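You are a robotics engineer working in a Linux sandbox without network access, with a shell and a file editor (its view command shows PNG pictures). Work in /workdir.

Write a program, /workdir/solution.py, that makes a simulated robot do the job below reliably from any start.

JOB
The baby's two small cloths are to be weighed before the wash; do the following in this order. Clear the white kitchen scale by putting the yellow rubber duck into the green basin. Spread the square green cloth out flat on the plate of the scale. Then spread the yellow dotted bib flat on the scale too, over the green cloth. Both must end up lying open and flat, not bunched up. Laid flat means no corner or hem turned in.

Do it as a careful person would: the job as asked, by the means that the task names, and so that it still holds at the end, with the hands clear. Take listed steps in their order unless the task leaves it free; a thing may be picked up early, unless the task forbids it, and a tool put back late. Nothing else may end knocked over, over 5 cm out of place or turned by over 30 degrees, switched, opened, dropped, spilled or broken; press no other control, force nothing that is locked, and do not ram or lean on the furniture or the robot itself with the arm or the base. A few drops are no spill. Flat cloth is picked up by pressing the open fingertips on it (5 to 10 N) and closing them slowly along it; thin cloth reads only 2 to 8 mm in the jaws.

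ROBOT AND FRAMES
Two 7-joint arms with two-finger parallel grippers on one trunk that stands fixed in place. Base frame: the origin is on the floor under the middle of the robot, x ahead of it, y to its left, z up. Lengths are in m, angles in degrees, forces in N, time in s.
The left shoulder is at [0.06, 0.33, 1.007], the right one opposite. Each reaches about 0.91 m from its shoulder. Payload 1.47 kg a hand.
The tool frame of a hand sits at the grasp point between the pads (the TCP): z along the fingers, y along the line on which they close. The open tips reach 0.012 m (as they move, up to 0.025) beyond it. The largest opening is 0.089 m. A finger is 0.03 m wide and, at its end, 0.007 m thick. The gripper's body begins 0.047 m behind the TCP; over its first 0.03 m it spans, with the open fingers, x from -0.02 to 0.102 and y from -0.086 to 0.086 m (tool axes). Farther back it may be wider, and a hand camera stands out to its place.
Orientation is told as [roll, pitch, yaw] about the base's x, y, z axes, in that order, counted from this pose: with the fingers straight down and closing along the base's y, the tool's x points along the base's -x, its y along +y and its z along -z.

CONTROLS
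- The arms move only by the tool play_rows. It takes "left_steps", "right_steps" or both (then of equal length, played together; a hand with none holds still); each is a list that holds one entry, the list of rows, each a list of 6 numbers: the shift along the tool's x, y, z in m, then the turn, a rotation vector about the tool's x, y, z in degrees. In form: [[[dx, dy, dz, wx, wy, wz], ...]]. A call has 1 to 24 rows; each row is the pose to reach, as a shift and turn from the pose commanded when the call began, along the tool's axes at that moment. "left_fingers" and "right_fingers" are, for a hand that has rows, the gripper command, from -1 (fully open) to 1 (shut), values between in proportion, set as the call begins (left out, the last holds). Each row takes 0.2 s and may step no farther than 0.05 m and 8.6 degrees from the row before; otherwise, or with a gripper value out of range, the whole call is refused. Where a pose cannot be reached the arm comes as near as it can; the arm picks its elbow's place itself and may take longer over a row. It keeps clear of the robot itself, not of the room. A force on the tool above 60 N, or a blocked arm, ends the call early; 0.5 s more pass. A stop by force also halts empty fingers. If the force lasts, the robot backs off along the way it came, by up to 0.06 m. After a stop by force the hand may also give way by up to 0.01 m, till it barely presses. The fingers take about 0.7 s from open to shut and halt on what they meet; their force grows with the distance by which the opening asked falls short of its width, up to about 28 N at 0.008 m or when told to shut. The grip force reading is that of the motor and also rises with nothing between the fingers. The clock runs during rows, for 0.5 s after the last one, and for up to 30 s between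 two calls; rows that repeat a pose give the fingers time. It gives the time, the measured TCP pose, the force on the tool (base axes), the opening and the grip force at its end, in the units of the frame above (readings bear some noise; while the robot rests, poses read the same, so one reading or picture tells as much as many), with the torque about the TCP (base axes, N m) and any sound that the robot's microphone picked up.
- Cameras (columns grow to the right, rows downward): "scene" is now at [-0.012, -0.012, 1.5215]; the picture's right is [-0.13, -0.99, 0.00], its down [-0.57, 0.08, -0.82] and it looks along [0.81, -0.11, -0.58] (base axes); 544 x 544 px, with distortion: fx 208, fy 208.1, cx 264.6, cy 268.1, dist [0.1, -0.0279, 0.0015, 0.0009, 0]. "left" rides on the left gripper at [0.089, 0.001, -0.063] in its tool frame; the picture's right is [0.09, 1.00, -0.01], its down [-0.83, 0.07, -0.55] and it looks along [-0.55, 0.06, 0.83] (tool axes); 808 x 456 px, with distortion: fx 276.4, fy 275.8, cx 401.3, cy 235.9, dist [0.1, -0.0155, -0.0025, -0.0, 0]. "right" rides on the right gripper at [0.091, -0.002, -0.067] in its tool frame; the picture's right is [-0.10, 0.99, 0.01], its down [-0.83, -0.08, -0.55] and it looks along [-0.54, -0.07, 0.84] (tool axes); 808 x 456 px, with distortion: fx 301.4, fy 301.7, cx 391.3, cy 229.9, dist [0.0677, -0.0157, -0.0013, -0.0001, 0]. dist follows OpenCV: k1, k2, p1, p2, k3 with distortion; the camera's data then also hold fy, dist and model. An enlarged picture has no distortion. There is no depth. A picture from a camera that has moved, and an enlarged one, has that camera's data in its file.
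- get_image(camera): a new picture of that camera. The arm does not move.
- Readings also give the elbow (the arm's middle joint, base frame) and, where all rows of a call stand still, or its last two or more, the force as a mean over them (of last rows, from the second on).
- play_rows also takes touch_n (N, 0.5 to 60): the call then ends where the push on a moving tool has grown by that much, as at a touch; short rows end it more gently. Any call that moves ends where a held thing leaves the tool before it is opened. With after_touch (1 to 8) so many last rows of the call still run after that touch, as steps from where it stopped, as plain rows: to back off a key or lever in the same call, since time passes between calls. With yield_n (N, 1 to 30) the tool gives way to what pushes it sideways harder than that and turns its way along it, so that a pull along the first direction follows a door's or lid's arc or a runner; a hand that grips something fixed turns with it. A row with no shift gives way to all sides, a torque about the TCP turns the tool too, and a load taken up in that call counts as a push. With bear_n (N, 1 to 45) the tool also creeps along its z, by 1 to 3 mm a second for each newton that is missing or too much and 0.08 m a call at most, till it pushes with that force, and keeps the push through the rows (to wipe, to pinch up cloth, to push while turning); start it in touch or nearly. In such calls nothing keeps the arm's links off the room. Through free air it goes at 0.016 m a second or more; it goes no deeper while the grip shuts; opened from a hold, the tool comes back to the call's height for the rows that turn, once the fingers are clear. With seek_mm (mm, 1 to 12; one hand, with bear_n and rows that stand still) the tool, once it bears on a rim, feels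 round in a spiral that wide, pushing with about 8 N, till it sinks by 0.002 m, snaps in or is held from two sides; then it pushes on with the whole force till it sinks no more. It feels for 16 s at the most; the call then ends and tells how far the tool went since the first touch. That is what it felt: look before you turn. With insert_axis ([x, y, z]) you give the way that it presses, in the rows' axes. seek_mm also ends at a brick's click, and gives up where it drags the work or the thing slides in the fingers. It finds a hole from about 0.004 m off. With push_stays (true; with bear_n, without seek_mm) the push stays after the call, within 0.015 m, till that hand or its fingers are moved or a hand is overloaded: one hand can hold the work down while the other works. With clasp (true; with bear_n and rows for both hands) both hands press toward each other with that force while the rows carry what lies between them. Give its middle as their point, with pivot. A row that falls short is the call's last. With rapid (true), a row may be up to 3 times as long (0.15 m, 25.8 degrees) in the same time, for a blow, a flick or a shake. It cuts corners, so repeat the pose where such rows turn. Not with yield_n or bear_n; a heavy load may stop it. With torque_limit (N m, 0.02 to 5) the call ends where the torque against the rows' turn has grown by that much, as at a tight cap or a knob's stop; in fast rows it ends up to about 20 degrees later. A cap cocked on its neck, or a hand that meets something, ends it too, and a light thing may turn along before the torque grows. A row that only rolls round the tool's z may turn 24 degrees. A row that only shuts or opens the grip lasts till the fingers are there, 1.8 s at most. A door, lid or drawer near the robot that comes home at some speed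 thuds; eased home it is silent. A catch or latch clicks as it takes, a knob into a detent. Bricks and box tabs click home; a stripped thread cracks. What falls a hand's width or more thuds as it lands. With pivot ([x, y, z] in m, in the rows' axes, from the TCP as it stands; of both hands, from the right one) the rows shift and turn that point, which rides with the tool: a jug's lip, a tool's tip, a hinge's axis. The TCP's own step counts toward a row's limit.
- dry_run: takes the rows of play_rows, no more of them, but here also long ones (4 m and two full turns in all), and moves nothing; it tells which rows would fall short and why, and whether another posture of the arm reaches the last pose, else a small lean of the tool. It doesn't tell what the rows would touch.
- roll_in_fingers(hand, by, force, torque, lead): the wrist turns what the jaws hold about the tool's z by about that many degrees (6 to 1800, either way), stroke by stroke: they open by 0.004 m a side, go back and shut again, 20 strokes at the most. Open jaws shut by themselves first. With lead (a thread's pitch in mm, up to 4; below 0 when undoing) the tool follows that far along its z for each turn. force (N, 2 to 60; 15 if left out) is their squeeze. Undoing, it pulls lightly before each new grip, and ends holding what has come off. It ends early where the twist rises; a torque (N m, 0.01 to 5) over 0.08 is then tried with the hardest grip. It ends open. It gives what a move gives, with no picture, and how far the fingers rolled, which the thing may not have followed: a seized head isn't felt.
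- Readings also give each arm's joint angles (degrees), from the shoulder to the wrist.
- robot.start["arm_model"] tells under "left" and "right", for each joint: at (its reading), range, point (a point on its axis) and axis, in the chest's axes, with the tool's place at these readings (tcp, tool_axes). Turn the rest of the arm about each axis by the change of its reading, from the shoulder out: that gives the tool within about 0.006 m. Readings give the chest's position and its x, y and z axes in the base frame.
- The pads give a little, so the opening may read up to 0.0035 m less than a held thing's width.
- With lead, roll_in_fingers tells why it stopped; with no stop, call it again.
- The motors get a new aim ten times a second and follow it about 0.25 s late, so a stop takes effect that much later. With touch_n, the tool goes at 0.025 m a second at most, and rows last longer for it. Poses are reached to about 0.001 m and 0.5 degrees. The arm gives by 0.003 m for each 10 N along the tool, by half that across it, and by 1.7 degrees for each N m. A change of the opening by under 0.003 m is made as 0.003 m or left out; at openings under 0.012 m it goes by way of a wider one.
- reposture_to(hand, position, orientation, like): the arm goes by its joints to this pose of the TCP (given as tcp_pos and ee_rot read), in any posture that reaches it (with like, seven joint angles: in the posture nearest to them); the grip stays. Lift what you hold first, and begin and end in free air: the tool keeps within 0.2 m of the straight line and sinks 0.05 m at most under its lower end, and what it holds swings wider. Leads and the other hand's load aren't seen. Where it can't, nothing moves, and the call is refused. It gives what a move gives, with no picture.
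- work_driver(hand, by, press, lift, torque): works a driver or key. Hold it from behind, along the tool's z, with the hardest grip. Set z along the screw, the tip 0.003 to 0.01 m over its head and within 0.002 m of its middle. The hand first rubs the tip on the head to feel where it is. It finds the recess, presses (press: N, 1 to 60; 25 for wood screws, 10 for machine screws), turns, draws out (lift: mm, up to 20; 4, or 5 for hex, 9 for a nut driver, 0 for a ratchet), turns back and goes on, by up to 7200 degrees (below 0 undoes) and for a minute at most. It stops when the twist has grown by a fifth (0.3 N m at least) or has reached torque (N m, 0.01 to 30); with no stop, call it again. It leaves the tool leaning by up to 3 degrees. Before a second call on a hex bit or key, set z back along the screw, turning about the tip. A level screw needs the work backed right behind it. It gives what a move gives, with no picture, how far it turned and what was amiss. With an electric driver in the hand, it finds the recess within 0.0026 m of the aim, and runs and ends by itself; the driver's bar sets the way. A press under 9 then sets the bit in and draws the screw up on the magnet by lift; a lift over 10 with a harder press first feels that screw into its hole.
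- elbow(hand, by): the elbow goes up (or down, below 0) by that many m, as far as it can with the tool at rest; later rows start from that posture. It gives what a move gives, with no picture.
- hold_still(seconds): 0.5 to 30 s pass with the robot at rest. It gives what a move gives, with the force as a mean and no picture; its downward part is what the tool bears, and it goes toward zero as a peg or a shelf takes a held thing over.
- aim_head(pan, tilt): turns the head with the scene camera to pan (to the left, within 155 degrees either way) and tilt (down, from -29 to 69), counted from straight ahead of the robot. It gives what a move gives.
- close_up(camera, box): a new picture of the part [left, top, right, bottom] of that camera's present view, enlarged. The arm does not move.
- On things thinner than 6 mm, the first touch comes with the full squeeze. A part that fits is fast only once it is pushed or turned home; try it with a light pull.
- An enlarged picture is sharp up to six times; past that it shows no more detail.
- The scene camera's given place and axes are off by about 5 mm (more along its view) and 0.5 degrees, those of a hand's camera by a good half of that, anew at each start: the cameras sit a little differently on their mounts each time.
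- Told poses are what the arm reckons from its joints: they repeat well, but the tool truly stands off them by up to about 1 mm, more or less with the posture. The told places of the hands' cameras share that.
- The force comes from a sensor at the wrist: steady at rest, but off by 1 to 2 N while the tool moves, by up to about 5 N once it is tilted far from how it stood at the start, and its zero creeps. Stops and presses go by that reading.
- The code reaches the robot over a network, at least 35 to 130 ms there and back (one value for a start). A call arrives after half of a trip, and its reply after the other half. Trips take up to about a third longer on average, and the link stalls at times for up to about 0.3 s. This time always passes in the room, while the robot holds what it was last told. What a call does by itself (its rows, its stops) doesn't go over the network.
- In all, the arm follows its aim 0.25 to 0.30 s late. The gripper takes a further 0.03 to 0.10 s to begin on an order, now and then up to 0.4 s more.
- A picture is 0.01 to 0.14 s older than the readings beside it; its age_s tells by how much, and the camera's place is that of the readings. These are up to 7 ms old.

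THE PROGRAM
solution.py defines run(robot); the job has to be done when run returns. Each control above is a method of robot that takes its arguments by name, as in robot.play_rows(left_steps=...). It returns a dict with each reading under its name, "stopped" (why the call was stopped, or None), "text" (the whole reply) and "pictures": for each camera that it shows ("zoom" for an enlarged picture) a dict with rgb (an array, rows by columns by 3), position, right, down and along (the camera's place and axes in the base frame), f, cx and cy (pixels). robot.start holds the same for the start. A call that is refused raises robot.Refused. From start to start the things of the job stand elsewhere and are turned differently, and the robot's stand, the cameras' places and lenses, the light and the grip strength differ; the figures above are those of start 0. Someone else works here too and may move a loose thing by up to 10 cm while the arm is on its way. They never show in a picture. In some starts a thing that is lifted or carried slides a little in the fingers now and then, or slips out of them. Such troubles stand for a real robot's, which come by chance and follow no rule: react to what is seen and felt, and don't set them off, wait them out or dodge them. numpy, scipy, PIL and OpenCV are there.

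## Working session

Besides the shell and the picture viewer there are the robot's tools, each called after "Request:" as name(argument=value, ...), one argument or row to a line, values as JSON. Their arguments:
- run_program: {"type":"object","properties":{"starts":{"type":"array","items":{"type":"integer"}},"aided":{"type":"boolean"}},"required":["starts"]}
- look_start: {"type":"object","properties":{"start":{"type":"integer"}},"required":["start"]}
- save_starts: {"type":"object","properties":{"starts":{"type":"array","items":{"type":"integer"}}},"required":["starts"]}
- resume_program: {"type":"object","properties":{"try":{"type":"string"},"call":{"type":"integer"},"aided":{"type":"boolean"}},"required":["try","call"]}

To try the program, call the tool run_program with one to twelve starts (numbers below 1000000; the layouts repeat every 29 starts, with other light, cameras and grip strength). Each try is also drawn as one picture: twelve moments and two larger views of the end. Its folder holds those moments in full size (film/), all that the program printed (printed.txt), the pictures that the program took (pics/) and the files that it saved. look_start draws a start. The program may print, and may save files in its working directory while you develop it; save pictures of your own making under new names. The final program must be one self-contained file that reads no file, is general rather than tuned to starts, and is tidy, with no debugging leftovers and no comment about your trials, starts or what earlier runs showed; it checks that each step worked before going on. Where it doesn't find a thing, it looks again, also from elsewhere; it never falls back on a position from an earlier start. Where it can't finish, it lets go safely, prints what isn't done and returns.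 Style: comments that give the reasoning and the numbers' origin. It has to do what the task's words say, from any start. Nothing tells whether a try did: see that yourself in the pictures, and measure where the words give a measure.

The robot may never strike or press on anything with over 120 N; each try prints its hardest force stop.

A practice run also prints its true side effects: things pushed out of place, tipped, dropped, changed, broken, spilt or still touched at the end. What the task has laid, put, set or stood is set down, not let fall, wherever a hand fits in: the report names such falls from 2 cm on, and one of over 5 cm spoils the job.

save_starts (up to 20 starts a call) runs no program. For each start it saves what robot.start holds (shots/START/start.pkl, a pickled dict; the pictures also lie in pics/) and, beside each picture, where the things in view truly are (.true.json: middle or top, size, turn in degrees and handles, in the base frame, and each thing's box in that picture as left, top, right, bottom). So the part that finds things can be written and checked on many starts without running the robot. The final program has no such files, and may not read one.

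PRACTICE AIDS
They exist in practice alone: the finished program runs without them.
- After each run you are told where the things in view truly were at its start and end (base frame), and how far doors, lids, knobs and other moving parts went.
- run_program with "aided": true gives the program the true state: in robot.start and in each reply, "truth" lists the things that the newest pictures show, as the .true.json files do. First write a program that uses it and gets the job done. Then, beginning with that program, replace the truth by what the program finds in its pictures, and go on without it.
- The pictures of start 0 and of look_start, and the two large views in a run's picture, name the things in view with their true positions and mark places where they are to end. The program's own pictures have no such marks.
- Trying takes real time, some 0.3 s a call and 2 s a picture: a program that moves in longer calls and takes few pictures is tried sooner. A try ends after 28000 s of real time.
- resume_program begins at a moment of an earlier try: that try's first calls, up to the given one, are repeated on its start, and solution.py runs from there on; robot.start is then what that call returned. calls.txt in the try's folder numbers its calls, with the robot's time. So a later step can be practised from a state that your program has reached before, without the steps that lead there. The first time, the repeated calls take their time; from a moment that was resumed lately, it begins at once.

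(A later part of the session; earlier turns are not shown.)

Request:
run_program(
  starts=[1,3,7,8,10,13,15,16,18,19],
  aided=true,
)

```text
start 1: the program ran to its end; ended at 135 s after 77 calls; force stops 0; side effects: none; picture: runs/008_start1/film.png
truly, at the start (base frame, m): rubber duck middle [0.532, 0.129, 0.82], turned -96.0 degrees; drip basin middle [0.587, -0.12, 0.815], turned 115.0 degrees; wiping cloth middle [0.729, 0.133, 0.77], its own corners [[0.663, 0.202, 0.77], [0.663, 0.071, 0.77], [0.792, 0.067, 0.772], [0.793, 0.197, 0.77]], 100% lying open; kitchen scale pan top [0.532, 0.129, 0.784], turned -96.0 degrees; baby bib middle [0.72, 0.295, 0.77], its own corners [[0.654, 0.342, 0.77], [0.667, 0.241, 0.77], [0.79, 0.251, 0.77], [0.777, 0.351, 0.77]], 100% lying open; kitchen scale tare button middle [0.428, 0.087, 0.785], slid to -0.0 (shut 0.0, open 0.002); kitchen scale middle [0.515, 0.131, 0.776], turned -96.0 degrees
truly, at the end (base frame, m): rubber duck middle [0.587, -0.124, 0.807], turned -96.0 degrees; drip basin middle [0.587, -0.12, 0.815], turned 115.0 degrees; wiping cloth middle [0.504, 0.107, 0.791], its own corners [[0.474, 0.185, 0.787], [0.491, 0.059, 0.787], [0.548, 0.034, 0.792], [0.564, 0.162, 0.787]], 74% lying open; kitchen scale pan top [0.532, 0.129, 0.784], turned -96.0 degrees; baby bib middle [0.72, 0.295, 0.77], its own corners [[0.654, 0.342, 0.77], [0.667, 0.241, 0.77], [0.79, 0.251, 0.77], [0.777, 0.351, 0.77]], 100% lying open; kitchen scale middle [0.515, 0.131, 0.776], turned -96.0 degrees; kitchen scale tare button middle [0.428, 0.087, 0.785], slid to -0.0 (shut 0.0, open 0.002); heated roller middle [0.726, 0.397, 0.796], turned -97.0 degrees; roller heater switch middle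 [0.82, 0.343, 0.797], turned to -0.0 degrees (shut 0.0, open 18.0); heated roller middle [0.862, 0.341, 0.848], turned -86.0 degrees; heated roller middle [0.749, 0.471, 0.796], turned -86.0 degrees; teething ring middle [0.673, 0.542, 0.774]; roller heater middle [0.882, 0.414, 0.815], turned -86.0 degrees
truly, parts that move: kitchen scale tare button slides from 0 (shut) to 2 (open) mm: -0 at the start, -0 to -0 on the way, -0 at the end; roller heater switch turns from 0 (shut) to 18 (open) degrees: -0 at the start, -0 to -0 on the way, -0 at the end; top right drawer unit drawer slides from 0 (shut) to 470 (open) mm: 0 at the start, 0 to 0 on the way, 0 at the end; baby clothes washer lid turns from 0 (shut) to 100 (open) degrees: -0 at the start, -0 to -0 on the way, -0 at the end; second right drawer unit drawer slides from 0 (shut) to 470 (open) mm: 0 at the start, 0 to 0 on the way, 0 at the end; third right drawer unit drawer slides from 0 (shut) to 470 (open) mm: 0 at the start, 0 to 0 on the way, 0 at the end

start 3: the program ran to its end; ended at 154 s after 89 calls; force stops 0; side effects: none; picture: runs/008_start3/film.png
truly, at the start (base frame, m): rubber duck middle [0.504, -0.004, 0.801], turned -74.0 degrees; drip basin middle [0.502, -0.23, 0.796], turned 11.0 degrees; wiping cloth middle [0.684, 0.01, 0.753], its own corners [[0.618, 0.075, 0.753], [0.621, -0.052, 0.753], [0.747, -0.053, 0.755], [0.744, 0.073, 0.753]], 100% lying open; kitchen scale pan top [0.504, -0.004, 0.767], turned -74.0 degrees; baby bib middle [0.671, 0.167, 0.753], its own corners [[0.605, 0.21, 0.753], [0.621, 0.112, 0.753], [0.74, 0.125, 0.753], [0.724, 0.222, 0.753]], 100% lying open; kitchen scale tare button middle [0.426, -0.08, 0.768],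 slid to -0.0 (shut 0.0, open 0.002); kitchen scale middle [0.488, -0.008, 0.758], turned -74.0 degrees
truly, at the end (base frame, m): rubber duck middle [0.504, -0.231, 0.789], turned -61.0 degrees; drip basin middle [0.502, -0.23, 0.796], turned 11.0 degrees; wiping cloth middle [0.495, -0.033, 0.773], its own corners [[0.452, 0.023, 0.769], [0.48, -0.058, 0.771], [0.563, -0.086, 0.766], [0.536, 0.037, 0.77]], 82% lying open; kitchen scale pan top [0.504, -0.004, 0.767], turned -74.0 degrees; baby bib middle [0.671, 0.167, 0.753], its own corners [[0.605, 0.21, 0.753], [0.621, 0.112, 0.753], [0.74, 0.125, 0.753], [0.724, 0.222, 0.753]], 100% lying open; kitchen scale middle [0.488, -0.008, 0.758], turned -74.0 degrees; kitchen scale tare button middle [0.426, -0.08, 0.768], slid to -0.0 (shut 0.0, open 0.002); heated roller middle [0.701, 0.274, 0.778], turned -84.0 degrees; heated roller middle [0.695, 0.338, 0.778], turned -84.0 degrees; baby clothes washer timer middle [0.693, -0.284, 0.787], turned to 0.0 degrees (shut 0.0, open 270.0); teething ring middle [0.618, 0.405, 0.756]; roller heater middle [0.825, 0.286, 0.796], turned -84.0 degrees; baby clothes washer lid middle [0.836, -0.269, 0.99], turned to -0.0 degrees (shut 0.0, open 100.0)
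truly, parts that move: kitchen scale tare button slides from 0 (shut) to 2 (open) mm: -0 at the start, -0 to -0 on the way, -0 at the end; ultrasonic cleaner start button slides from 0 (shut) to 4 (open) mm: -0 at the start, -0 to -0 on the way, -0 at the end; ultrasonic cleaner lid turns from 0 (shut) to 100 (open) degrees: -0 at the start, -0 to -0 on the way, -0 at the end; baby clothes washer timer turns from 0 (shut) to 270 (open) degrees: 0 at the start, 0 to 0 on the way, 0 at the end; roller heater switch turns from 0 (shut) to 18 (open) degrees: -0 at the start, -0 to -0 on the way, -0 at the end; top right drawer unit drawer slides from 0 (shut) to 457 (open) mm: 0 at the start, 0 to 0 on the way, 0 at the end; second right drawer unit drawer slides from 0 (shut) to 457 (open) mm: 0 at the start, 0 to 0 on the way, 0 at the end; baby clothes washer lid turns from 0 (shut) to 100 (open) degrees: -0 at the start, -0 to -0 on the way, -0 at the end

start 7: the program ran to its end; ended at 82 s after 62 calls; force stops 0; side effects: none; picture: runs/008_start7/film.png
truly, at the start (base frame, m): rubber duck middle [0.534, 0.054, 0.82], turned -91.0 degrees; drip basin middle [0.528, -0.176, 0.814], turned -83.0 degrees; wiping cloth middle [0.707, 0.081, 0.77], its own corners [[0.642, 0.151, 0.77], [0.639, 0.021, 0.77], [0.769, 0.014, 0.772], [0.772, 0.144, 0.77]], 100% lying open; kitchen scale pan top [0.534, 0.054, 0.784], turned -91.0 degrees; baby bib middle [0.702, 0.243, 0.77], its own corners [[0.636, 0.29, 0.77], [0.647, 0.19, 0.77], [0.77, 0.197, 0.77], [0.759, 0.297, 0.77]], 100% lying open; kitchen scale tare button middle [0.435, 0.004, 0.785], slid to -0.0 (shut 0.0, open 0.002); kitchen scale middle [0.517, 0.054, 0.776], turned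 -91.0 degrees; baby clothes washer timer middle [0.702, -0.22, 0.805], turned to 0.0 degrees (shut 0.0, open 270.0)
truly, at the end (base frame, m): rubber duck middle [0.535, 0.29, 0.803], turned 106.0 degrees; drip basin middle [0.514, -0.175, 0.814], turned -83.0 degrees; wiping cloth middle [0.707, 0.081, 0.77], its own corners [[0.642, 0.151, 0.77], [0.639, 0.021, 0.77], [0.769, 0.014, 0.772], [0.772, 0.144, 0.77]], 100% lying open; kitchen scale pan top [0.534, 0.054, 0.784], turned -91.0 degrees; baby bib middle [0.702, 0.243, 0.77], its own corners [[0.636, 0.29, 0.77], [0.647, 0.19, 0.77], [0.77, 0.197, 0.77], [0.759, 0.297, 0.77]], 100% lying open; kitchen scale middle [0.517, 0.054, 0.776], turned -91.0 degrees; kitchen scale tare button middle [0.435, 0.004, 0.785], slid to -0.0 (shut 0.0, open 0.002); baby clothes washer timer middle [0.702, -0.22, 0.805], turned to 0.0 degrees (shut 0.0, open 270.0); roller heater switch middle [0.802, 0.288, 0.797], turned to -0.0 degrees (shut 0.0, open 18.0); heated roller middle [0.762, 0.343, 0.796], turned -80.0 degrees; heated roller middle [0.843, 0.285, 0.848], turned -87.0 degrees; heated roller middle [0.734, 0.417, 0.796], turned -87.0 degrees; heated roller middle [0.84, 0.356, 0.848], turned -87.0 degrees; baby clothes washer middle [0.852, -0.212, 0.889], turned -87.0 degrees; baby clothes washer lid middle [0.849, -0.212, 1.014], turned to -0.0 degrees (shut 0.0, open 100.0); top right drawer unit drawer middle [0.627, -0.171, 0.552], slid to 0.0 (shut 0.0, open 0.469)
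truly, parts that move: kitchen scale tare button slides from 0 (shut) to 2 (open) mm: -0 at the start, -0 to -0 on the way, -0 at the end; baby clothes washer timer turns from 0 (shut) to 270 (open) degrees: 0 at the start, 0 to 0 on the way, 0 at the end; ultrasonic cleaner start button slides from 0 (shut) to 4 (open) mm: -0 at the start, -0 to -0 on the way, -0 at the end; roller heater switch turns from 0 (shut) to 18 (open) degrees: -0 at the start, -0 to -0 on the way, -0 at the end; baby clothes washer lid turns from 0 (shut) to 100 (open) degrees: -0 at the start, -0 to -0 on the way, -0 at the end; top right drawer unit drawer slides from 0 (shut) to 469 (open) mm: 0 at the start, 0 to 0 on the way, 0 at the end; second right drawer unit drawer slides from 0 (shut) to 469 (open) mm: 0 at the start, 0 to 0 on the way, 0 at the end

start 8: the program ran to its end; ended at 134 s after 76 calls; force stops 0; side effects: none; picture: runs/008_start8/film.png
truly, at the start (base frame, m): rubber duck middle [0.509, 0.123, 0.809], turned -76.0 degrees; drip basin middle [0.504, -0.104, 0.804], turned -89.0 degrees; wiping cloth middle [0.687, 0.147, 0.76], its own corners [[0.624, 0.215, 0.76], [0.621, 0.087, 0.76], [0.747, 0.08, 0.762], [0.751, 0.208, 0.76]], 100% lying open; kitchen scale pan top [0.509, 0.123, 0.774], turned -76.0 degrees; baby bib middle [0.682, 0.305, 0.76], its own corners [[0.618, 0.351, 0.76], [0.629, 0.253, 0.76], [0.749, 0.26, 0.76], [0.738, 0.358, 0.76]], 100% lying open; kitchen scale tare button middle [0.428, 0.05, 0.775], slid to -0.0 (shut 0.0, open 0.002); kitchen scale middle [0.493, 0.119, 0.766], turned -76.0 degrees; baby clothes washer timer middle [0.682, -0.148, 0.794], turned to 0.0 degrees (shut 0.0, open 270.0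)
truly, at the end (base frame, m): rubber duck middle [0.505, -0.108, 0.796], turned -76.0 degrees; drip basin middle [0.504, -0.104, 0.804], turned -89.0 degrees; wiping cloth middle [0.496, 0.099, 0.783], its own corners [[0.448, 0.135, 0.777], [0.482, 0.099, 0.777], [0.571, 0.081, 0.782], [0.51, 0.171, 0.78]], 63% lying open; kitchen scale pan top [0.509, 0.123, 0.774], turned -76.0 degrees; baby bib middle [0.682, 0.305, 0.76], its own corners [[0.618, 0.351, 0.76], [0.629, 0.253, 0.76], [0.749, 0.26, 0.76], [0.738, 0.358, 0.76]], 100% lying open; kitchen scale middle [0.493, 0.119, 0.766], turned -76.0 degrees; kitchen scale tare button middle [0.428, 0.05, 0.775], slid to -0.0 (shut 0.0, open 0.002); heated roller middle [0.705, 0.41, 0.785], turned -77.0 degrees; roller heater switch middle [0.78, 0.349, 0.787], turned to -0.0 degrees (shut 0.0, open 18.0); heated roller middle [0.82, 0.347, 0.836], turned -87.0 degrees; heated roller middle [0.714, 0.476, 0.785], turned -87.0 degrees; baby clothes washer timer middle [0.682, -0.148, 0.794], turned to 0.0 degrees (shut 0.0, open 270.0); teething ring middle [0.64, 0.546, 0.763]; roller heater middle [0.842, 0.417, 0.804], turned -87.0 degrees
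truly, parts that move: kitchen scale tare button slides from 0 (shut) to 2 (open) mm: -0 at the start, -0 to -0 on the way, -0 at the end; baby clothes washer timer turns from 0 (shut) to 270 (open) degrees: 0 at the start, 0 to 0 on the way, 0 at the end; roller heater switch turns from 0 (shut) to 18 (open) degrees: -0 at the start, -0 to -0 on the way, -0 at the end; baby clothes washer lid turns from 0 (shut) to 100 (open) degrees: -0 at the start, -0 to -0 on the way, -0 at the end; top right drawer unit drawer slides from 0 (shut) to 459 (open) mm: 0 at the start, 0 to 0 on the way, 0 at the end; second right drawer unit drawer slides from 0 (shut) to 459 (open) mm: 0 at the start, 0 to 0 on the way, 0 at the end

start 10: the program ran to its end; ended at 137 s after 76 calls; force stops 0; side effects: none; picture: runs/008_start10/film.png
truly, at the start (base frame, m): rubber duck middle [0.482, 0.062, 0.819], turned -66.0 degrees; drip basin middle [0.521, -0.191, 0.813], turned -75.0 degrees; wiping cloth middle [0.669, 0.068, 0.769], its own corners [[0.601, 0.135, 0.769], [0.603, 0.005, 0.769], [0.733, 0.003, 0.771], [0.731, 0.133, 0.769]], 100% lying open; kitchen scale pan top [0.482, 0.062, 0.783], turned -66.0 degrees; baby bib middle [0.656, 0.229, 0.769], its own corners [[0.589, 0.274, 0.769], [0.604, 0.174, 0.769], [0.726, 0.186, 0.769], [0.711, 0.286, 0.769]], 100% lying open; kitchen scale middle [0.466, 0.056, 0.774], turned -66.0 degrees; kitchen scale tare button middle [0.413, -0.025, 0.784], slid to -0.0 (shut 0.0, open 0.002); heated roller middle [0.672, 0.325, 0.794], turned -93.0 degrees
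truly, at the end (base frame, m): rubber duck middle [0.523, -0.196, 0.805], turned -66.0 degrees; drip basin middle [0.522, -0.191, 0.813], turned -75.0 degrees; wiping cloth middle [0.479, 0.037, 0.788], its own corners [[0.393, 0.073, 0.786], [0.454, 0.029, 0.787], [0.558, -0.007, 0.79], [0.515, 0.114, 0.786]], 88% lying open; kitchen scale pan top [0.482, 0.062, 0.783], turned -66.0 degrees; baby bib middle [0.656, 0.229, 0.769], its own corners [[0.589, 0.274, 0.769], [0.604, 0.174, 0.769], [0.726, 0.186, 0.769], [0.711, 0.286, 0.769]], 100% lying open; kitchen scale middle [0.466, 0.056, 0.774], turned -66.0 degrees; kitchen scale tare button middle [0.413, -0.025, 0.784], slid to -0.0 (shut 0.0, open 0.002); heated roller middle [0.672, 0.325, 0.794], turned -93.0 degrees; roller heater switch middle [0.754, 0.279, 0.796], turned to -0.0 degrees (shut 0.0, open 18.0); baby clothes washer timer middle [0.676, -0.232, 0.804], turned to 0.0 degrees (shut 0.0, open 270.0); heated roller middle [0.681, 0.405, 0.794], turned -85.0 degrees; teething ring middle [0.603, 0.473, 0.772]; roller heater middle [0.814, 0.351, 0.813], turned -85.0 degrees; baby clothes washer lid middle [0.823, -0.218, 1.012], turned to -0.0 degrees (shut 0.0, open 100.0)
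truly, parts that move: kitchen scale tare button slides from 0 (shut) to 2 (open) mm: -0 at the start, -0 to -0 on the way, -0 at the end; ultrasonic cleaner start button slides from 0 (shut) to 4 (open) mm: -0 at the start, -0 to -0 on the way, -0 at the end; roller heater switch turns from 0 (shut) to 18 (open) degrees: -0 at the start, -0 to -0 on the way, -0 at the end; baby clothes washer timer turns from 0 (shut) to 270 (open) degrees: 0 at the start, 0 to 0 on the way, 0 at the end; top right drawer unit drawer slides from 0 (shut) to 468 (open) mm: 0 at the start, 0 to 0 on the way, 0 at the end; second right drawer unit drawer slides from 0 (shut) to 468 (open) mm: 0 at the start, 0 to 0 on the way, 0 at the end; baby clothes washer lid turns from 0 (shut) to 100 (open) degrees: -0 at the start, -0 to -0 on the way, -0 at the end

start 13: the program ran to its end; ended at 95 s after 50 calls; force stops 0; side effects: drip basin was pushed out of place; picture: runs/008_start13/film.png
truly, at the start (base frame, m): rubber duck middle [0.545, 0.118, 0.82], turned -91.0 degrees; drip basin middle [0.545, -0.125, 0.815], turned -93.0 degrees; wiping cloth middle [0.723, 0.137, 0.771], its own corners [[0.661, 0.208, 0.771], [0.654, 0.079, 0.771], [0.782, 0.068, 0.773], [0.79, 0.197, 0.771]], 100% lying open; kitchen scale pan top [0.545, 0.118, 0.785], turned -91.0 degrees; baby bib middle [0.722, 0.297, 0.771], its own corners [[0.659, 0.346, 0.771], [0.667, 0.246, 0.771], [0.789, 0.25, 0.771], [0.78, 0.35, 0.771]], 100% lying open; kitchen scale tare button middle [0.447, 0.068, 0.786], slid to -0.0 (shut 0.0, open 0.002); kitchen scale middle [0.528, 0.119, 0.776], turned -91.0 degrees; baby clothes washer timer middle [0.71, -0.161, 0.805], turned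 to 0.0 degrees (shut 0.0, open 270.0); heated roller middle [0.718, 0.393, 0.796], turned -41.0 degrees
truly, at the end (base frame, m): rubber duck middle [0.532, -0.078, 0.809], turned -96.0 degrees; drip basin middle [0.544, -0.207, 0.815], turned -92.0 degrees; wiping cloth middle [0.751, 0.124, 0.78], its own corners [[0.762, 0.192, 0.786], [0.775, 0.064, 0.791], [0.741, 0.06, 0.77], [0.738, 0.189, 0.77]], 38% lying open; kitchen scale pan top [0.545, 0.118, 0.785], turned -91.0 degrees; baby bib middle [0.722, 0.297, 0.771], its own corners [[0.659, 0.346, 0.771], [0.667, 0.246, 0.771], [0.789, 0.25, 0.771], [0.78, 0.35, 0.771]], 100% lying open; roller heater switch middle [0.823, 0.34, 0.798], turned to -0.0 degrees (shut 0.0, open 18.0); heated roller middle [0.864, 0.336, 0.848], turned -89.0 degrees; heated roller middle [0.718, 0.393, 0.796], turned -41.0 degrees; kitchen scale middle [0.528, 0.119, 0.776], turned -91.0 degrees; heated roller middle [0.862, 0.406, 0.848], turned -89.0 degrees; roller heater middle [0.888, 0.407, 0.815], turned -89.0 degrees; heated roller middle [0.759, 0.47, 0.796], turned -89.0 degrees; heated roller middle [0.861, 0.477, 0.848], turned -89.0 degrees; kitchen scale tare button middle [0.447, 0.068, 0.786], slid to -0.0 (shut 0.0, open 0.002); heated roller middle [0.917, 0.478, 0.848], turned -89.0 degrees; baby clothes washer timer middle [0.71, -0.161, 0.805], turned to 0.0 degrees (shut 0.0, open 270.0)
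truly, parts that move: kitchen scale tare button slides from 0 (shut) to 2 (open) mm: -0 at the start, -0 to -0 on the way, -0 at the end; baby clothes washer timer turns from 0 (shut) to 270 (open) degrees: 0 at the start, 0 to 0 on the way, 0 at the end; roller heater switch turns from 0 (shut) to 18 (open) degrees: -0 at the start, -0 to -0 on the way, -0 at the end; baby clothes washer lid turns from 0 (shut) to 100 (open) degrees: -0 at the start, -0 to -0 on the way, -0 at the end; top right drawer unit drawer slides from 0 (shut) to 465 (open) mm: 0 at the start, 0 to 0 on the way, 0 at the end; second right drawer unit drawer slides from 0 (shut) to 465 (open) mm: 0 at the start, 0 to 0 on the way, 0 at the end; third right drawer unit drawer slides from 0 (shut) to 465 (open) mm: 0 at the start, 0 to 0 on the way, 0 at the end

start 15: the program ran to its end; ended at 116 s after 63 calls; force stops 0; side effects: none; picture: runs/008_start15/film.png
truly, at the start (base frame, m): rubber duck middle [0.515, 0.152, 0.807], turned -93.0 degrees; drip basin middle [0.548, -0.087, 0.802], turned -84.0 degrees; wiping cloth middle [0.704, 0.149, 0.757], its own corners [[0.637, 0.216, 0.757], [0.639, 0.086, 0.758], [0.768, 0.085, 0.76], [0.766, 0.214, 0.758]], 100% lying open; kitchen scale pan top [0.515, 0.152, 0.771], turned -93.0 degrees; baby bib middle [0.692, 0.31, 0.757], its own corners [[0.625, 0.354, 0.758], [0.64, 0.255, 0.757], [0.762, 0.267, 0.757], [0.747, 0.366, 0.757]], 100% lying open; kitchen scale tare button middle [0.414, 0.105, 0.772], slid to -0.0 (shut 0.0, open 0.002); kitchen scale middle [0.498, 0.153, 0.763], turned -93.0 degrees
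truly, at the end (base frame, m): rubber duck middle [0.548, -0.091, 0.794], turned -93.0 degrees; drip basin middle [0.548, -0.087, 0.802], turned -84.0 degrees; wiping cloth middle [0.753, 0.137, 0.762], its own corners [[0.766, 0.203, 0.758], [0.764, 0.073, 0.759], [0.8, 0.075, 0.759], [0.791, 0.203, 0.757]], 63% lying open; kitchen scale pan top [0.515, 0.152, 0.771], turned -93.0 degrees; baby bib middle [0.692, 0.31, 0.757], its own corners [[0.625, 0.354, 0.758], [0.64, 0.255, 0.757], [0.762, 0.267, 0.757], [0.747, 0.366, 0.757]], 100% lying open; heated roller middle [0.831, 0.358, 0.835], turned -85.0 degrees; roller heater switch middle [0.79, 0.359, 0.784], turned to -0.0 degrees (shut 0.0, open 18.0); heated roller middle [0.708, 0.401, 0.783], turned -87.0 degrees; kitchen scale middle [0.498, 0.153, 0.763], turned -93.0 degrees; heated roller middle [0.825, 0.429, 0.835], turned -85.0 degrees; roller heater middle [0.85, 0.431, 0.802], turned -85.0 degrees; heated roller middle [0.717, 0.485, 0.783], turned -85.0 degrees; heated roller middle [0.818, 0.499, 0.835], turned -85.0 degrees; kitchen scale tare button middle [0.414, 0.105, 0.772], slid to -0.0 (shut 0.0, open 0.002); heated roller middle [0.874, 0.504, 0.835], turned -85.0 degrees; roller heater cord middle [1.039, 0.329, 0.804]
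truly, parts that move: kitchen scale tare button slides from 0 (shut) to 2 (open) mm: -0 at the start, -0 to -0 on the way, -0 at the end; roller heater switch turns from 0 (shut) to 18 (open) degrees: -0 at the start, -0 to -0 on the way, -0 at the end; baby clothes washer timer turns from 0 (shut) to 270 (open) degrees: 0 at the start, 0 to 0 on the way, 0 at the end; top right drawer unit drawer slides from 0 (shut) to 467 (open) mm: 0 at the start, 0 to 0 on the way, 0 at the end; second right drawer unit drawer slides from 0 (shut) to 467 (open) mm: 0 at the start, 0 to 0 on the way, 0 at the end; baby clothes washer lid turns from 0 (shut) to 100 (open) degrees: -0 at the start, -0 to -0 on the way, -0 at the end

start 16: the program ran to its end; ended at 163 s after 89 calls; force stops 0; side effects: none; picture: runs/008_start16/film.png
truly, at the start (base frame, m): rubber duck middle [0.527, -0.023, 0.797], turned -92.0 degrees; drip basin middle [0.55, -0.242, 0.792], turned -103.0 degrees; wiping cloth middle [0.695, -0.025, 0.749], its own corners [[0.632, 0.044, 0.749], [0.628, -0.083, 0.749], [0.754, -0.091, 0.751], [0.759, 0.036, 0.749]], 100% lying open; kitchen scale pan top [0.527, -0.023, 0.763], turned -92.0 degrees; baby bib middle [0.691, 0.133, 0.749], its own corners [[0.628, 0.18, 0.749], [0.638, 0.082, 0.749], [0.757, 0.088, 0.749], [0.747, 0.185, 0.749]], 100% lying open; kitchen scale tare button middle [0.429, -0.071, 0.764], slid to -0.0 (shut 0.0, open 0.002); kitchen scale middle [0.51, -0.023, 0.754], turned -92.0 degrees
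truly, at the end (base frame, m): rubber duck middle [0.567, -0.243, 0.784], turned -15.0 degrees; drip basin middle [0.562, -0.242, 0.792], turned -103.0 degrees; wiping cloth middle [0.508, -0.055, 0.771], its own corners [[0.46, 0.015, 0.765], [0.567, -0.053, 0.768], [0.561, -0.114, 0.764], [0.518, 0.003, 0.771]], 56% lying open; kitchen scale pan top [0.527, -0.023, 0.763], turned -92.0 degrees; baby bib middle [0.691, 0.133, 0.749], its own corners [[0.628, 0.18, 0.749], [0.638, 0.082, 0.749], [0.757, 0.088, 0.749], [0.747, 0.185, 0.749]], 100% lying open; kitchen scale middle [0.51, -0.023, 0.754], turned -92.0 degrees; kitchen scale tare button middle [0.429, -0.071, 0.764], slid to -0.0 (shut 0.0, open 0.002); heated roller middle [0.727, 0.238, 0.774], turned -88.0 degrees; roller heater switch middle [0.789, 0.176, 0.775], turned to -0.0 degrees (shut 0.0, open 18.0); heated roller middle [0.829, 0.173, 0.824], turned -88.0 degrees; heated roller middle [0.724, 0.303, 0.774], turned -88.0 degrees; baby clothes washer timer middle [0.687, -0.318, 0.783], turned to 0.0 degrees (shut 0.0, open 270.0); teething ring middle [0.652, 0.373, 0.752]; roller heater middle [0.851, 0.244, 0.792], turned -88.0 degrees; baby clothes washer lid middle [0.831, -0.312, 0.986], turned to -0.0 degrees (shut 0.0, open 100.0)
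truly, parts that move: kitchen scale tare button slides from 0 (shut) to 2 (open) mm: -0 at the start, -0 to -0 on the way, -0 at the end; ultrasonic cleaner start button slides from 0 (shut) to 4 (open) mm: -0 at the start, -0 to -0 on the way, -0 at the end; ultrasonic cleaner lid turns from 0 (shut) to 100 (open) degrees: -0 at the start, -0 to -0 on the way, -0 at the end; roller heater switch turns from 0 (shut) to 18 (open) degrees: -0 at the start, -0 to -0 on the way, -0 at the end; baby clothes washer timer turns from 0 (shut) to 270 (open) degrees: 0 at the start, 0 to 0 on the way, 0 at the end; baby clothes washer lid turns from 0 (shut) to 100 (open) degrees: -0 at the start, -0 to -0 on the way, -0 at the end; top right drawer unit drawer slides from 0 (shut) to 457 (open) mm: 0 at the start, 0 to 0 on the way, 0 at the end; second right drawer unit drawer slides from 0 (shut) to 457 (open) mm: 0 at the start, 0 to 0 on the way, 0 at the end

start 18: the program ran to its end; ended at 222 s after 124 calls; force stops 0; side effects: none; picture: runs/008_start18/film.png
truly, at the start (base frame, m): rubber duck middle [0.509, 0.143, 0.808], turned -76.0 degrees; drip basin middle [0.512, -0.12, 0.803], turned -83.0 degrees; wiping cloth middle [0.694, 0.13, 0.759], its own corners [[0.629, 0.199, 0.759], [0.626, 0.069, 0.759], [0.756, 0.062, 0.761], [0.758, 0.192, 0.759]], 100% lying open; kitchen scale pan top [0.509, 0.143, 0.773], turned -76.0 degrees; baby bib middle [0.687, 0.291, 0.759], its own corners [[0.622, 0.337, 0.759], [0.633, 0.237, 0.759], [0.756, 0.245, 0.759], [0.744, 0.345, 0.759]], 100% lying open; kitchen scale tare button middle [0.427, 0.069, 0.774], slid to -0.0 (shut 0.0, open 0.002); kitchen scale middle [0.493, 0.139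, 0.764], turned -76.0 degrees
truly, at the end (base frame, m): rubber duck middle [0.513, -0.125, 0.795], turned -76.0 degrees; drip basin middle [0.512, -0.12, 0.803], turned -83.0 degrees; wiping cloth middle [0.477, 0.146, 0.776], its own corners [[0.408, 0.211, 0.775], [0.413, 0.081, 0.777], [0.542, 0.082, 0.777], [0.537, 0.212, 0.776]], 100% lying open; kitchen scale pan top [0.509, 0.143, 0.773], turned -76.0 degrees; baby bib middle [0.503, 0.141, 0.781], its own corners [[0.431, 0.176, 0.782], [0.459, 0.079, 0.784], [0.577, 0.108, 0.776], [0.549, 0.204, 0.778]], 100% lying open; kitchen scale middle [0.493, 0.139, 0.764], turned -76.0 degrees; kitchen scale tare button middle [0.427, 0.069, 0.774], slid to -0.0 (shut 0.0, open 0.002); heated roller middle [0.678, 0.399, 0.784], turned -36.0 degrees; heated roller middle [0.828, 0.334, 0.836], turned -87.0 degrees; heated roller middle [0.718, 0.465, 0.784], turned -87.0 degrees; teething ring middle [0.643, 0.536, 0.762]; baby clothes washer timer middle [0.691, -0.171, 0.794], turned to 0.0 degrees (shut 0.0, open 270.0); roller heater middle [0.849, 0.406, 0.803], turned -87.0 degrees
truly, parts that move: kitchen scale tare button slides from 0 (shut) to 2 (open) mm: -0 at the start, -0 to -0 on the way, -0 at the end; roller heater switch turns from 0 (shut) to 18 (open) degrees: -0 at the start, -0 to -0 on the way, -0 at the end; baby clothes washer timer turns from 0 (shut) to 270 (open) degrees: 0 at the start, 0 to 0 on the way, 0 at the end; top right drawer unit drawer slides from 0 (shut) to 467 (open) mm: 0 at the start, 0 to 0 on the way, 0 at the end; second right drawer unit drawer slides from 0 (shut) to 467 (open) mm: 0 at the start, 0 to 0 on the way, 0 at the end; baby clothes washer lid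 turns from 0 (shut) to 100 (open) degrees: -0 at the start, -0 to -0 on the way, -0 at the end; ultrasonic cleaner lid turns from 0 (shut) to 100 (open) degrees: -0 at the start, -0 to -0 on the way, -0 at the end

start 19: the program ran to its end; ended at 131 s after 78 calls; force stops 0; side effects: none; picture: runs/008_start19/film.png
truly, at the start (base frame, m): rubber duck middle [0.506, -0.022, 0.831], turned -93.0 degrees; drip basin middle [0.464, -0.252, 0.826], turned -95.0 degrees; wiping cloth middle [0.683, -0.021, 0.781], its own corners [[0.624, 0.057, 0.781], [0.609, -0.076, 0.781], [0.739, -0.095, 0.783], [0.755, 0.037, 0.781]], 100% lying open; kitchen scale pan top [0.506, -0.022, 0.795], turned -93.0 degrees; baby bib middle [0.693, 0.144, 0.781], its own corners [[0.631, 0.198, 0.781], [0.633, 0.095, 0.781], [0.758, 0.091, 0.781], [0.756, 0.194, 0.781]], 100% lying open; kitchen scale tare button middle [0.403, -0.07, 0.796], slid to -0.0 (shut 0.0, open 0.002); kitchen scale middle [0.489, -0.021, 0.786], turned -93.0 degrees; baby clothes washer timer middle [0.65, -0.326, 0.816], turned to 0.0 degrees (shut 0.0, open 270.0)
truly, at the end (base frame, m): rubber duck middle [0.464, -0.257, 0.818], turned -93.0 degrees; drip basin middle [0.464, -0.252, 0.826], turned -95.0 degrees; wiping cloth middle [0.485, -0.046, 0.806], its own corners [[0.473, 0.034, 0.801], [0.524, -0.089, 0.798], [0.534, -0.095, 0.804], [0.522, -0.01, 0.798]], 47% lying open; kitchen scale pan top [0.506, -0.022, 0.795], turned -93.0 degrees; baby bib middle [0.693, 0.144, 0.781], its own corners [[0.631, 0.198, 0.781], [0.633, 0.095, 0.781], [0.758, 0.091, 0.781], [0.756, 0.194, 0.781]], 100% lying open; kitchen scale middle [0.489, -0.021, 0.786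], turned -93.0 degrees; kitchen scale tare button middle [0.403, -0.07, 0.796], slid to -0.0 (shut 0.0, open 0.002); heated roller middle [0.69, 0.244, 0.807], turned -126.0 degrees; baby clothes washer timer middle [0.65, -0.326, 0.816], turned to 0.0 degrees (shut 0.0, open 270.0); roller heater switch middle [0.799, 0.18, 0.808], turned to -0.0 degrees (shut 0.0, open 18.0); heated roller middle [0.841, 0.174, 0.86], turned -92.0 degrees; heated roller middle [0.743, 0.318, 0.807], turned -92.0 degrees; baby clothes washer lid middle [0.8, -0.332, 1.029], turned to -0.0 degrees (shut 0.0, open 100.0); teething ring middle [0.673, 0.398, 0.784]; baby clothes washer middle [0.803, -0.332, 0.902], turned -92.0 degrees; roller heater middle [0.87, 0.245, 0.826], turned -92.0 degrees
truly, parts that move: kitchen scale tare button slides from 0 (shut) to 2 (open) mm: -0 at the start, -0 to -0 on the way, -0 at the end; baby clothes washer timer turns from 0 (shut) to 270 (open) degrees: 0 at the start, 0 to 0 on the way, 0 at the end; ultrasonic cleaner start button slides from 0 (shut) to 4 (open) mm: -0 at the start, -0 to -0 on the way, -0 at the end; roller heater switch turns from 0 (shut) to 18 (open) degrees: -0 at the start, -0 to -0 on the way, -0 at the end; top right drawer unit drawer slides from 0 (shut) to 478 (open) mm: 0 at the start, 0 to 0 on the way, 0 at the end; second right drawer unit drawer slides from 0 (shut) to 478 (open) mm: 0 at the start, 0 to 0 on the way, 0 at the end; baby clothes washer lid turns from 0 (shut) to 100 (open) degrees: -0 at the start, -0 to -0 on the way, -0 at the end
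```

```bash
cd /workdir && ls . w runs && cat w/lib.py && cat w/lib2.py
```

```text
.:
pics
runs
shots
solution.py
start0
w

runs:
002_start3
003_start3
004_start3
005_start1
005_start2
005_start3
005_start7
006_start0
006_start10
006_start11
006_start12
006_start13
006_start14
006_start15
006_start4
006_start5
006_start6
006_start8
006_start9
007_start1
007_start16
007_start18
007_start19
007_start2
007_start3
007_start7
007_start8
008_start1
008_start10
008_start13
008_start15
008_start16
008_start18
008_start19
008_start3
008_start7
008_start8

w:
e1.py
e2.py
e3.py
e4.py
e5.py
e6.py
lib.py
lib2.py
m_left0.png
m_left1.png
m_right0.png
m_right1.png
m_scene.png
mont.py
o.png
pick.py
rec.py
sh.py
sweep.py
import numpy as np, cv2, json, pickle
from scipy.spatial.transform import Rotation as Rot
np.set_printoptions(precision=4, suppress=True, linewidth=160)
DOWN = np.diag([-1.0, 1.0, -1.0])
UP = np.array([0, 0, 1.0])
def rot(axis, deg): return Rot.from_euler(axis, deg, degrees=True).as_matrix()
def ori(yaw=0, lean=0, roll=0):
    """lean>0: fingers point away from the camera side"""
    return rot('z', yaw) @ rot('y', -lean) @ rot('x', roll) @ DOWN
def unit(deg): return np.array([np.cos(np.radians(deg)), np.sin(np.radians(deg)), 0.0])
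def jaw(w): return float(np.clip(1 - 2 * w / 0.089, -1, 1))
class Bot:
    def __init__(s, robot):
        s.r = robot; s.last = robot.start; s.T = {}; s.n = 0
        s.note(robot.start)
    def note(s, rep):
        if 'left_tcp_pos' in rep: s.last = rep
        t = rep.get('truth')
        if t:
            if isinstance(t, dict): t = t.get('things', [])
            for x in t: s.T[x['name']] = x
        return rep
    def pose(s, h):
        return np.array(s.last[h + '_tcp_pos']), rot('xyz', s.last[h + '_ee_rot']) @ DOWN
    def rows(s, h, way, step=0.04, turn=8):
        p0, R0 = s.pose(h); p, R = p0, R0; out = []
        for q, Q in way:
            q = np.array(q, float); Q = R if Q is None else Q
            w = Rot.from_matrix(R.T @ Q).as_rotvec()
            n = int(max(1, np.ceil(np.linalg.norm(q - p) / step), np.ceil(np.degrees(np.linalg.norm(w)) / turn)))
            for k in range(1, n + 1):
                out.append((p + (q - p) * k / n, R @ Rot.from_rotvec(w * k / n).as_matrix()))
            p, R = q, Q
        return out
    def path(s, h, way, step=0.04, turn=8, fingers=None, hold=0, **kw):
        P = s.rows(h, way, step, turn); P += [P[-1]] * hold
        p0, R0 = s.pose(h)
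        for i in range(0, len(P), 24):
            ch = P[i:i + 24]
            rows = [[*map(float, R0.T @ (q - p0)), *map(float, Rot.from_matrix(R0.T @ Q).as_rotvec(degrees=True))] for q, Q in ch]
            a = {h + '_steps': [rows]}
            if fingers is not None: a[h + '_fingers'] = fingers
            rep = s.note(s.r.play_rows(**a, **kw))
            if rep['stopped']: print('  stopped:', rep['stopped']); break
            p0, R0 = ch[-1]
        return rep
    def go(s, h, p, R=None, **kw): return s.path(h, [(p, R)], **kw)
    def by(s, h, d, **kw): return s.go(h, s.pose(h)[0] + np.array(d), **kw)
    def still(s, h, n=1, fingers=None, **kw):
        a = {h + '_steps': [[[0] * 6] * n]}
        if fingers is not None: a[h + '_fingers'] = fingers
        return s.note(s.r.play_rows(**a, **kw))
    def st(s, h, tag=''):
        l = s.last
        print(f"{tag:12s} t={l['time']} p={l[h+'_tcp_pos']} r={l[h+'_ee_rot']} F={l[h+'_force']} w={l[h+'_grip_width']} gf={l[h+'_grip_force']}")
    def img(s, c):
        return s.note(s.r.get_image(camera=c))['pictures'][c]
    def zoom(s, c, box):
        return s.note(s.r.close_up(camera=c, box=[int(v) for v in box]))['pictures']['zoom']
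    def show(s, n):
        t = s.T[n]; print('   ', n, {k: t[k] for k in t if k not in ('name', 'box', 'corners')})
def project(pic, P):
    P = np.asarray(P, float); d = P - pic['position']
    z = d @ pic['along']; x = d @ pic['right'] / z; y = d @ pic['down'] / z
    k1, k2, p1, p2, k3 = pic.get('dist', np.zeros(5)); r2 = x * x + y * y
    g = 1 + k1 * r2 + k2 * r2 ** 2 + k3 * r2 ** 3
    u = x * g + 2 * p1 * x * y + p2 * (r2 + 2 * x * x); v = y * g + p1 * (r2 + 2 * y * y) + 2 * p2 * x * y
    return np.stack([pic['f'] * u + pic['cx'], pic.get('fy', pic['f']) * v + pic['cy']], -1)
def zoom_at(b, P, half=40):
    if not hasattr(b, 'sc'): b.sc = b.r.start['pictures'].get('scene') or b.img('scene')
    u = project(b.sc, P)
    return b.zoom('scene', [u[0] - half, u[1] - half, u[0] + half, u[1] + half])
def side(b, cam, P, half=110):
    pic = b.img(cam); return pic

STARTS={0: [0.3483, 0.1786, 1.1213], 1: [0.341, 0.1919, 1.1467], 2: [0.4136, 0.2077, 1.1588], 3: [0.4216, 0.1916, 1.146], 4: [0.3482, 0.1781, 1.1427], 5: [0.3857, 0.0682, 1.1848], 6: [0.4089, 0.3225, 1.0859], 7: [0.3589, 0.1567, 1.1746], 8: [0.3124, 0.2363, 1.166], 9: [0.3808, 0.0926, 1.1381], 10: [0.3913, 0.2469, 1.1014], 11: [0.4193, 0.1964, 1.0863], 12: [0.3179, 0.0391, 1.1651], 13: [0.4266, 0.242, 1.0884], 14: [0.374, 0.1174, 1.1523], 15: [0.3603, 0.2905, 1.1434], 16: [0.3694, 0.1289, 1.1366], 17: [0.3612, 0.2896, 1.1408], 18: [0.338, 0.1975, 1.12], 19: [0.3718, 0.1195, 1.1861]}
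def which(robot):
    p=np.array(robot.start['left_tcp_pos']); return min(STARTS,key=lambda s:np.linalg.norm(p-STARTS[s]))
def duck_aided(b):
    T=b.T; d = T['rubber duck']; ba = T['drip basin']; h='right'
    c = np.array(d['centre']); R = ori(d['yaw']); p = c - 0.005 * unit(d['yaw'])
    b.go('left', [0.45, 0.40, 1.05], ori(60),step=0.048)
    b.go(h, p + 0.11 * UP, R,step=0.048); b.img(h)
    d = T['rubber duck'];c = np.array(d['centre']); R = ori(d['yaw']); p = c - 0.005 * unit(d['yaw'])
    q=p.copy(); q[2] = d['foot_top_z'][0] + 0.028
    b.path(h, [(p+0.08*UP,R),(q,R)], step=0.03)
    b.still(h, 1, 1); b.st(h, 'grip')
    ba = T['drip basin'];e = np.array(ba['centre']); e[2]=ba['foot_top_z'][0]
    b.path(h, [(q+0.11*UP,R),(e+0.155*UP,R),(e+0.045*UP,R)])
    b.go(h, e+0.02*UP, R, step=0.005, touch_n=3)
    b.still(h, 1, -1); b.path(h, [(e+0.2*UP,R),([0.40, -0.35, 1.0],ori(-60))],step=0.048)

import builtins
_log=[]
def print(*a,**k):
    with open('log.txt','a') as f: builtins.print(*a,**k,file=f)
SH=[]
SG={'left':1,'right':-1}
def shot(b,c,tag):
    p=b.img(c); SH.append((tag,p,json.loads(json.dumps(b.T)),{k:v for k,v in b.last.items() if k not in('pictures','truth','text')})); return p
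def overview(b,z,tag):
    pic=b.img('scene'); uv=project(pic,[[x,y,z] for x in(0.33,1.0) for y in(-0.55,0.55)])
    lo=np.clip(uv.min(0),0,543);hi=np.clip(uv.max(0),0,543)
    p=b.zoom('scene',[*lo,*hi]); SH.append((tag,p,json.loads(json.dumps(b.T)),{}))
def tool(h,a,lean,roll=0): return rot('z',a)@rot('y',-roll)@ori(90*SG[h],-lean)
def stretch(h,p,R):
    d=p-0.247*R[:,2]-np.array([0.06,0.33*SG[h],1.007]); a=d@R[:,2]
    return np.hypot(a,np.sqrt(d@d-a*a)-0.076)
def view(b,h,P,H,tag):
    for lean,roll in [(25,r) for r in range(0,16,3)]+[(32,r) for r in range(10,40,2)]:
        R=tool(h,0,lean,roll); p=np.array(P)-R@(np.array([0.09,0,-0.066])+H*np.array([-np.sin(0.42),0,np.cos(0.42)]))
        if stretch(h,p,R)<0.63: break
    q=b.pose(h)[0]; way=[(p,R)]
    if q[2]<p[2]-0.04: way.insert(0,(np.r_[q[:2],p[2]-0.02],None))
    r=b.path(h,way,step=0.045,fingers=-1)
    e=np.linalg.norm(b.pose(h)[0]-p)
    if e>0.005: print('view miss',tag,lean,roll,e,[l for l in r['text'].split('\n') if 'reach' in l])
    return shot(b,h,tag)
def frame(t):
    c=np.array(t['own_corners']); e=(c[2]-c[1])+(c[3]-c[0]); f=(c[0]-c[1])+(c[3]-c[2])
    a=(np.degrees(np.arctan2(e[1],e[0]))+np.degrees(np.arctan2(f[1],f[0]))-90)/2
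    if t['name']=='baby bib': a-=5
    return c.mean(0),a,np.linalg.norm(e)/2
TIP=np.array([-0.013,0,0.024])
```

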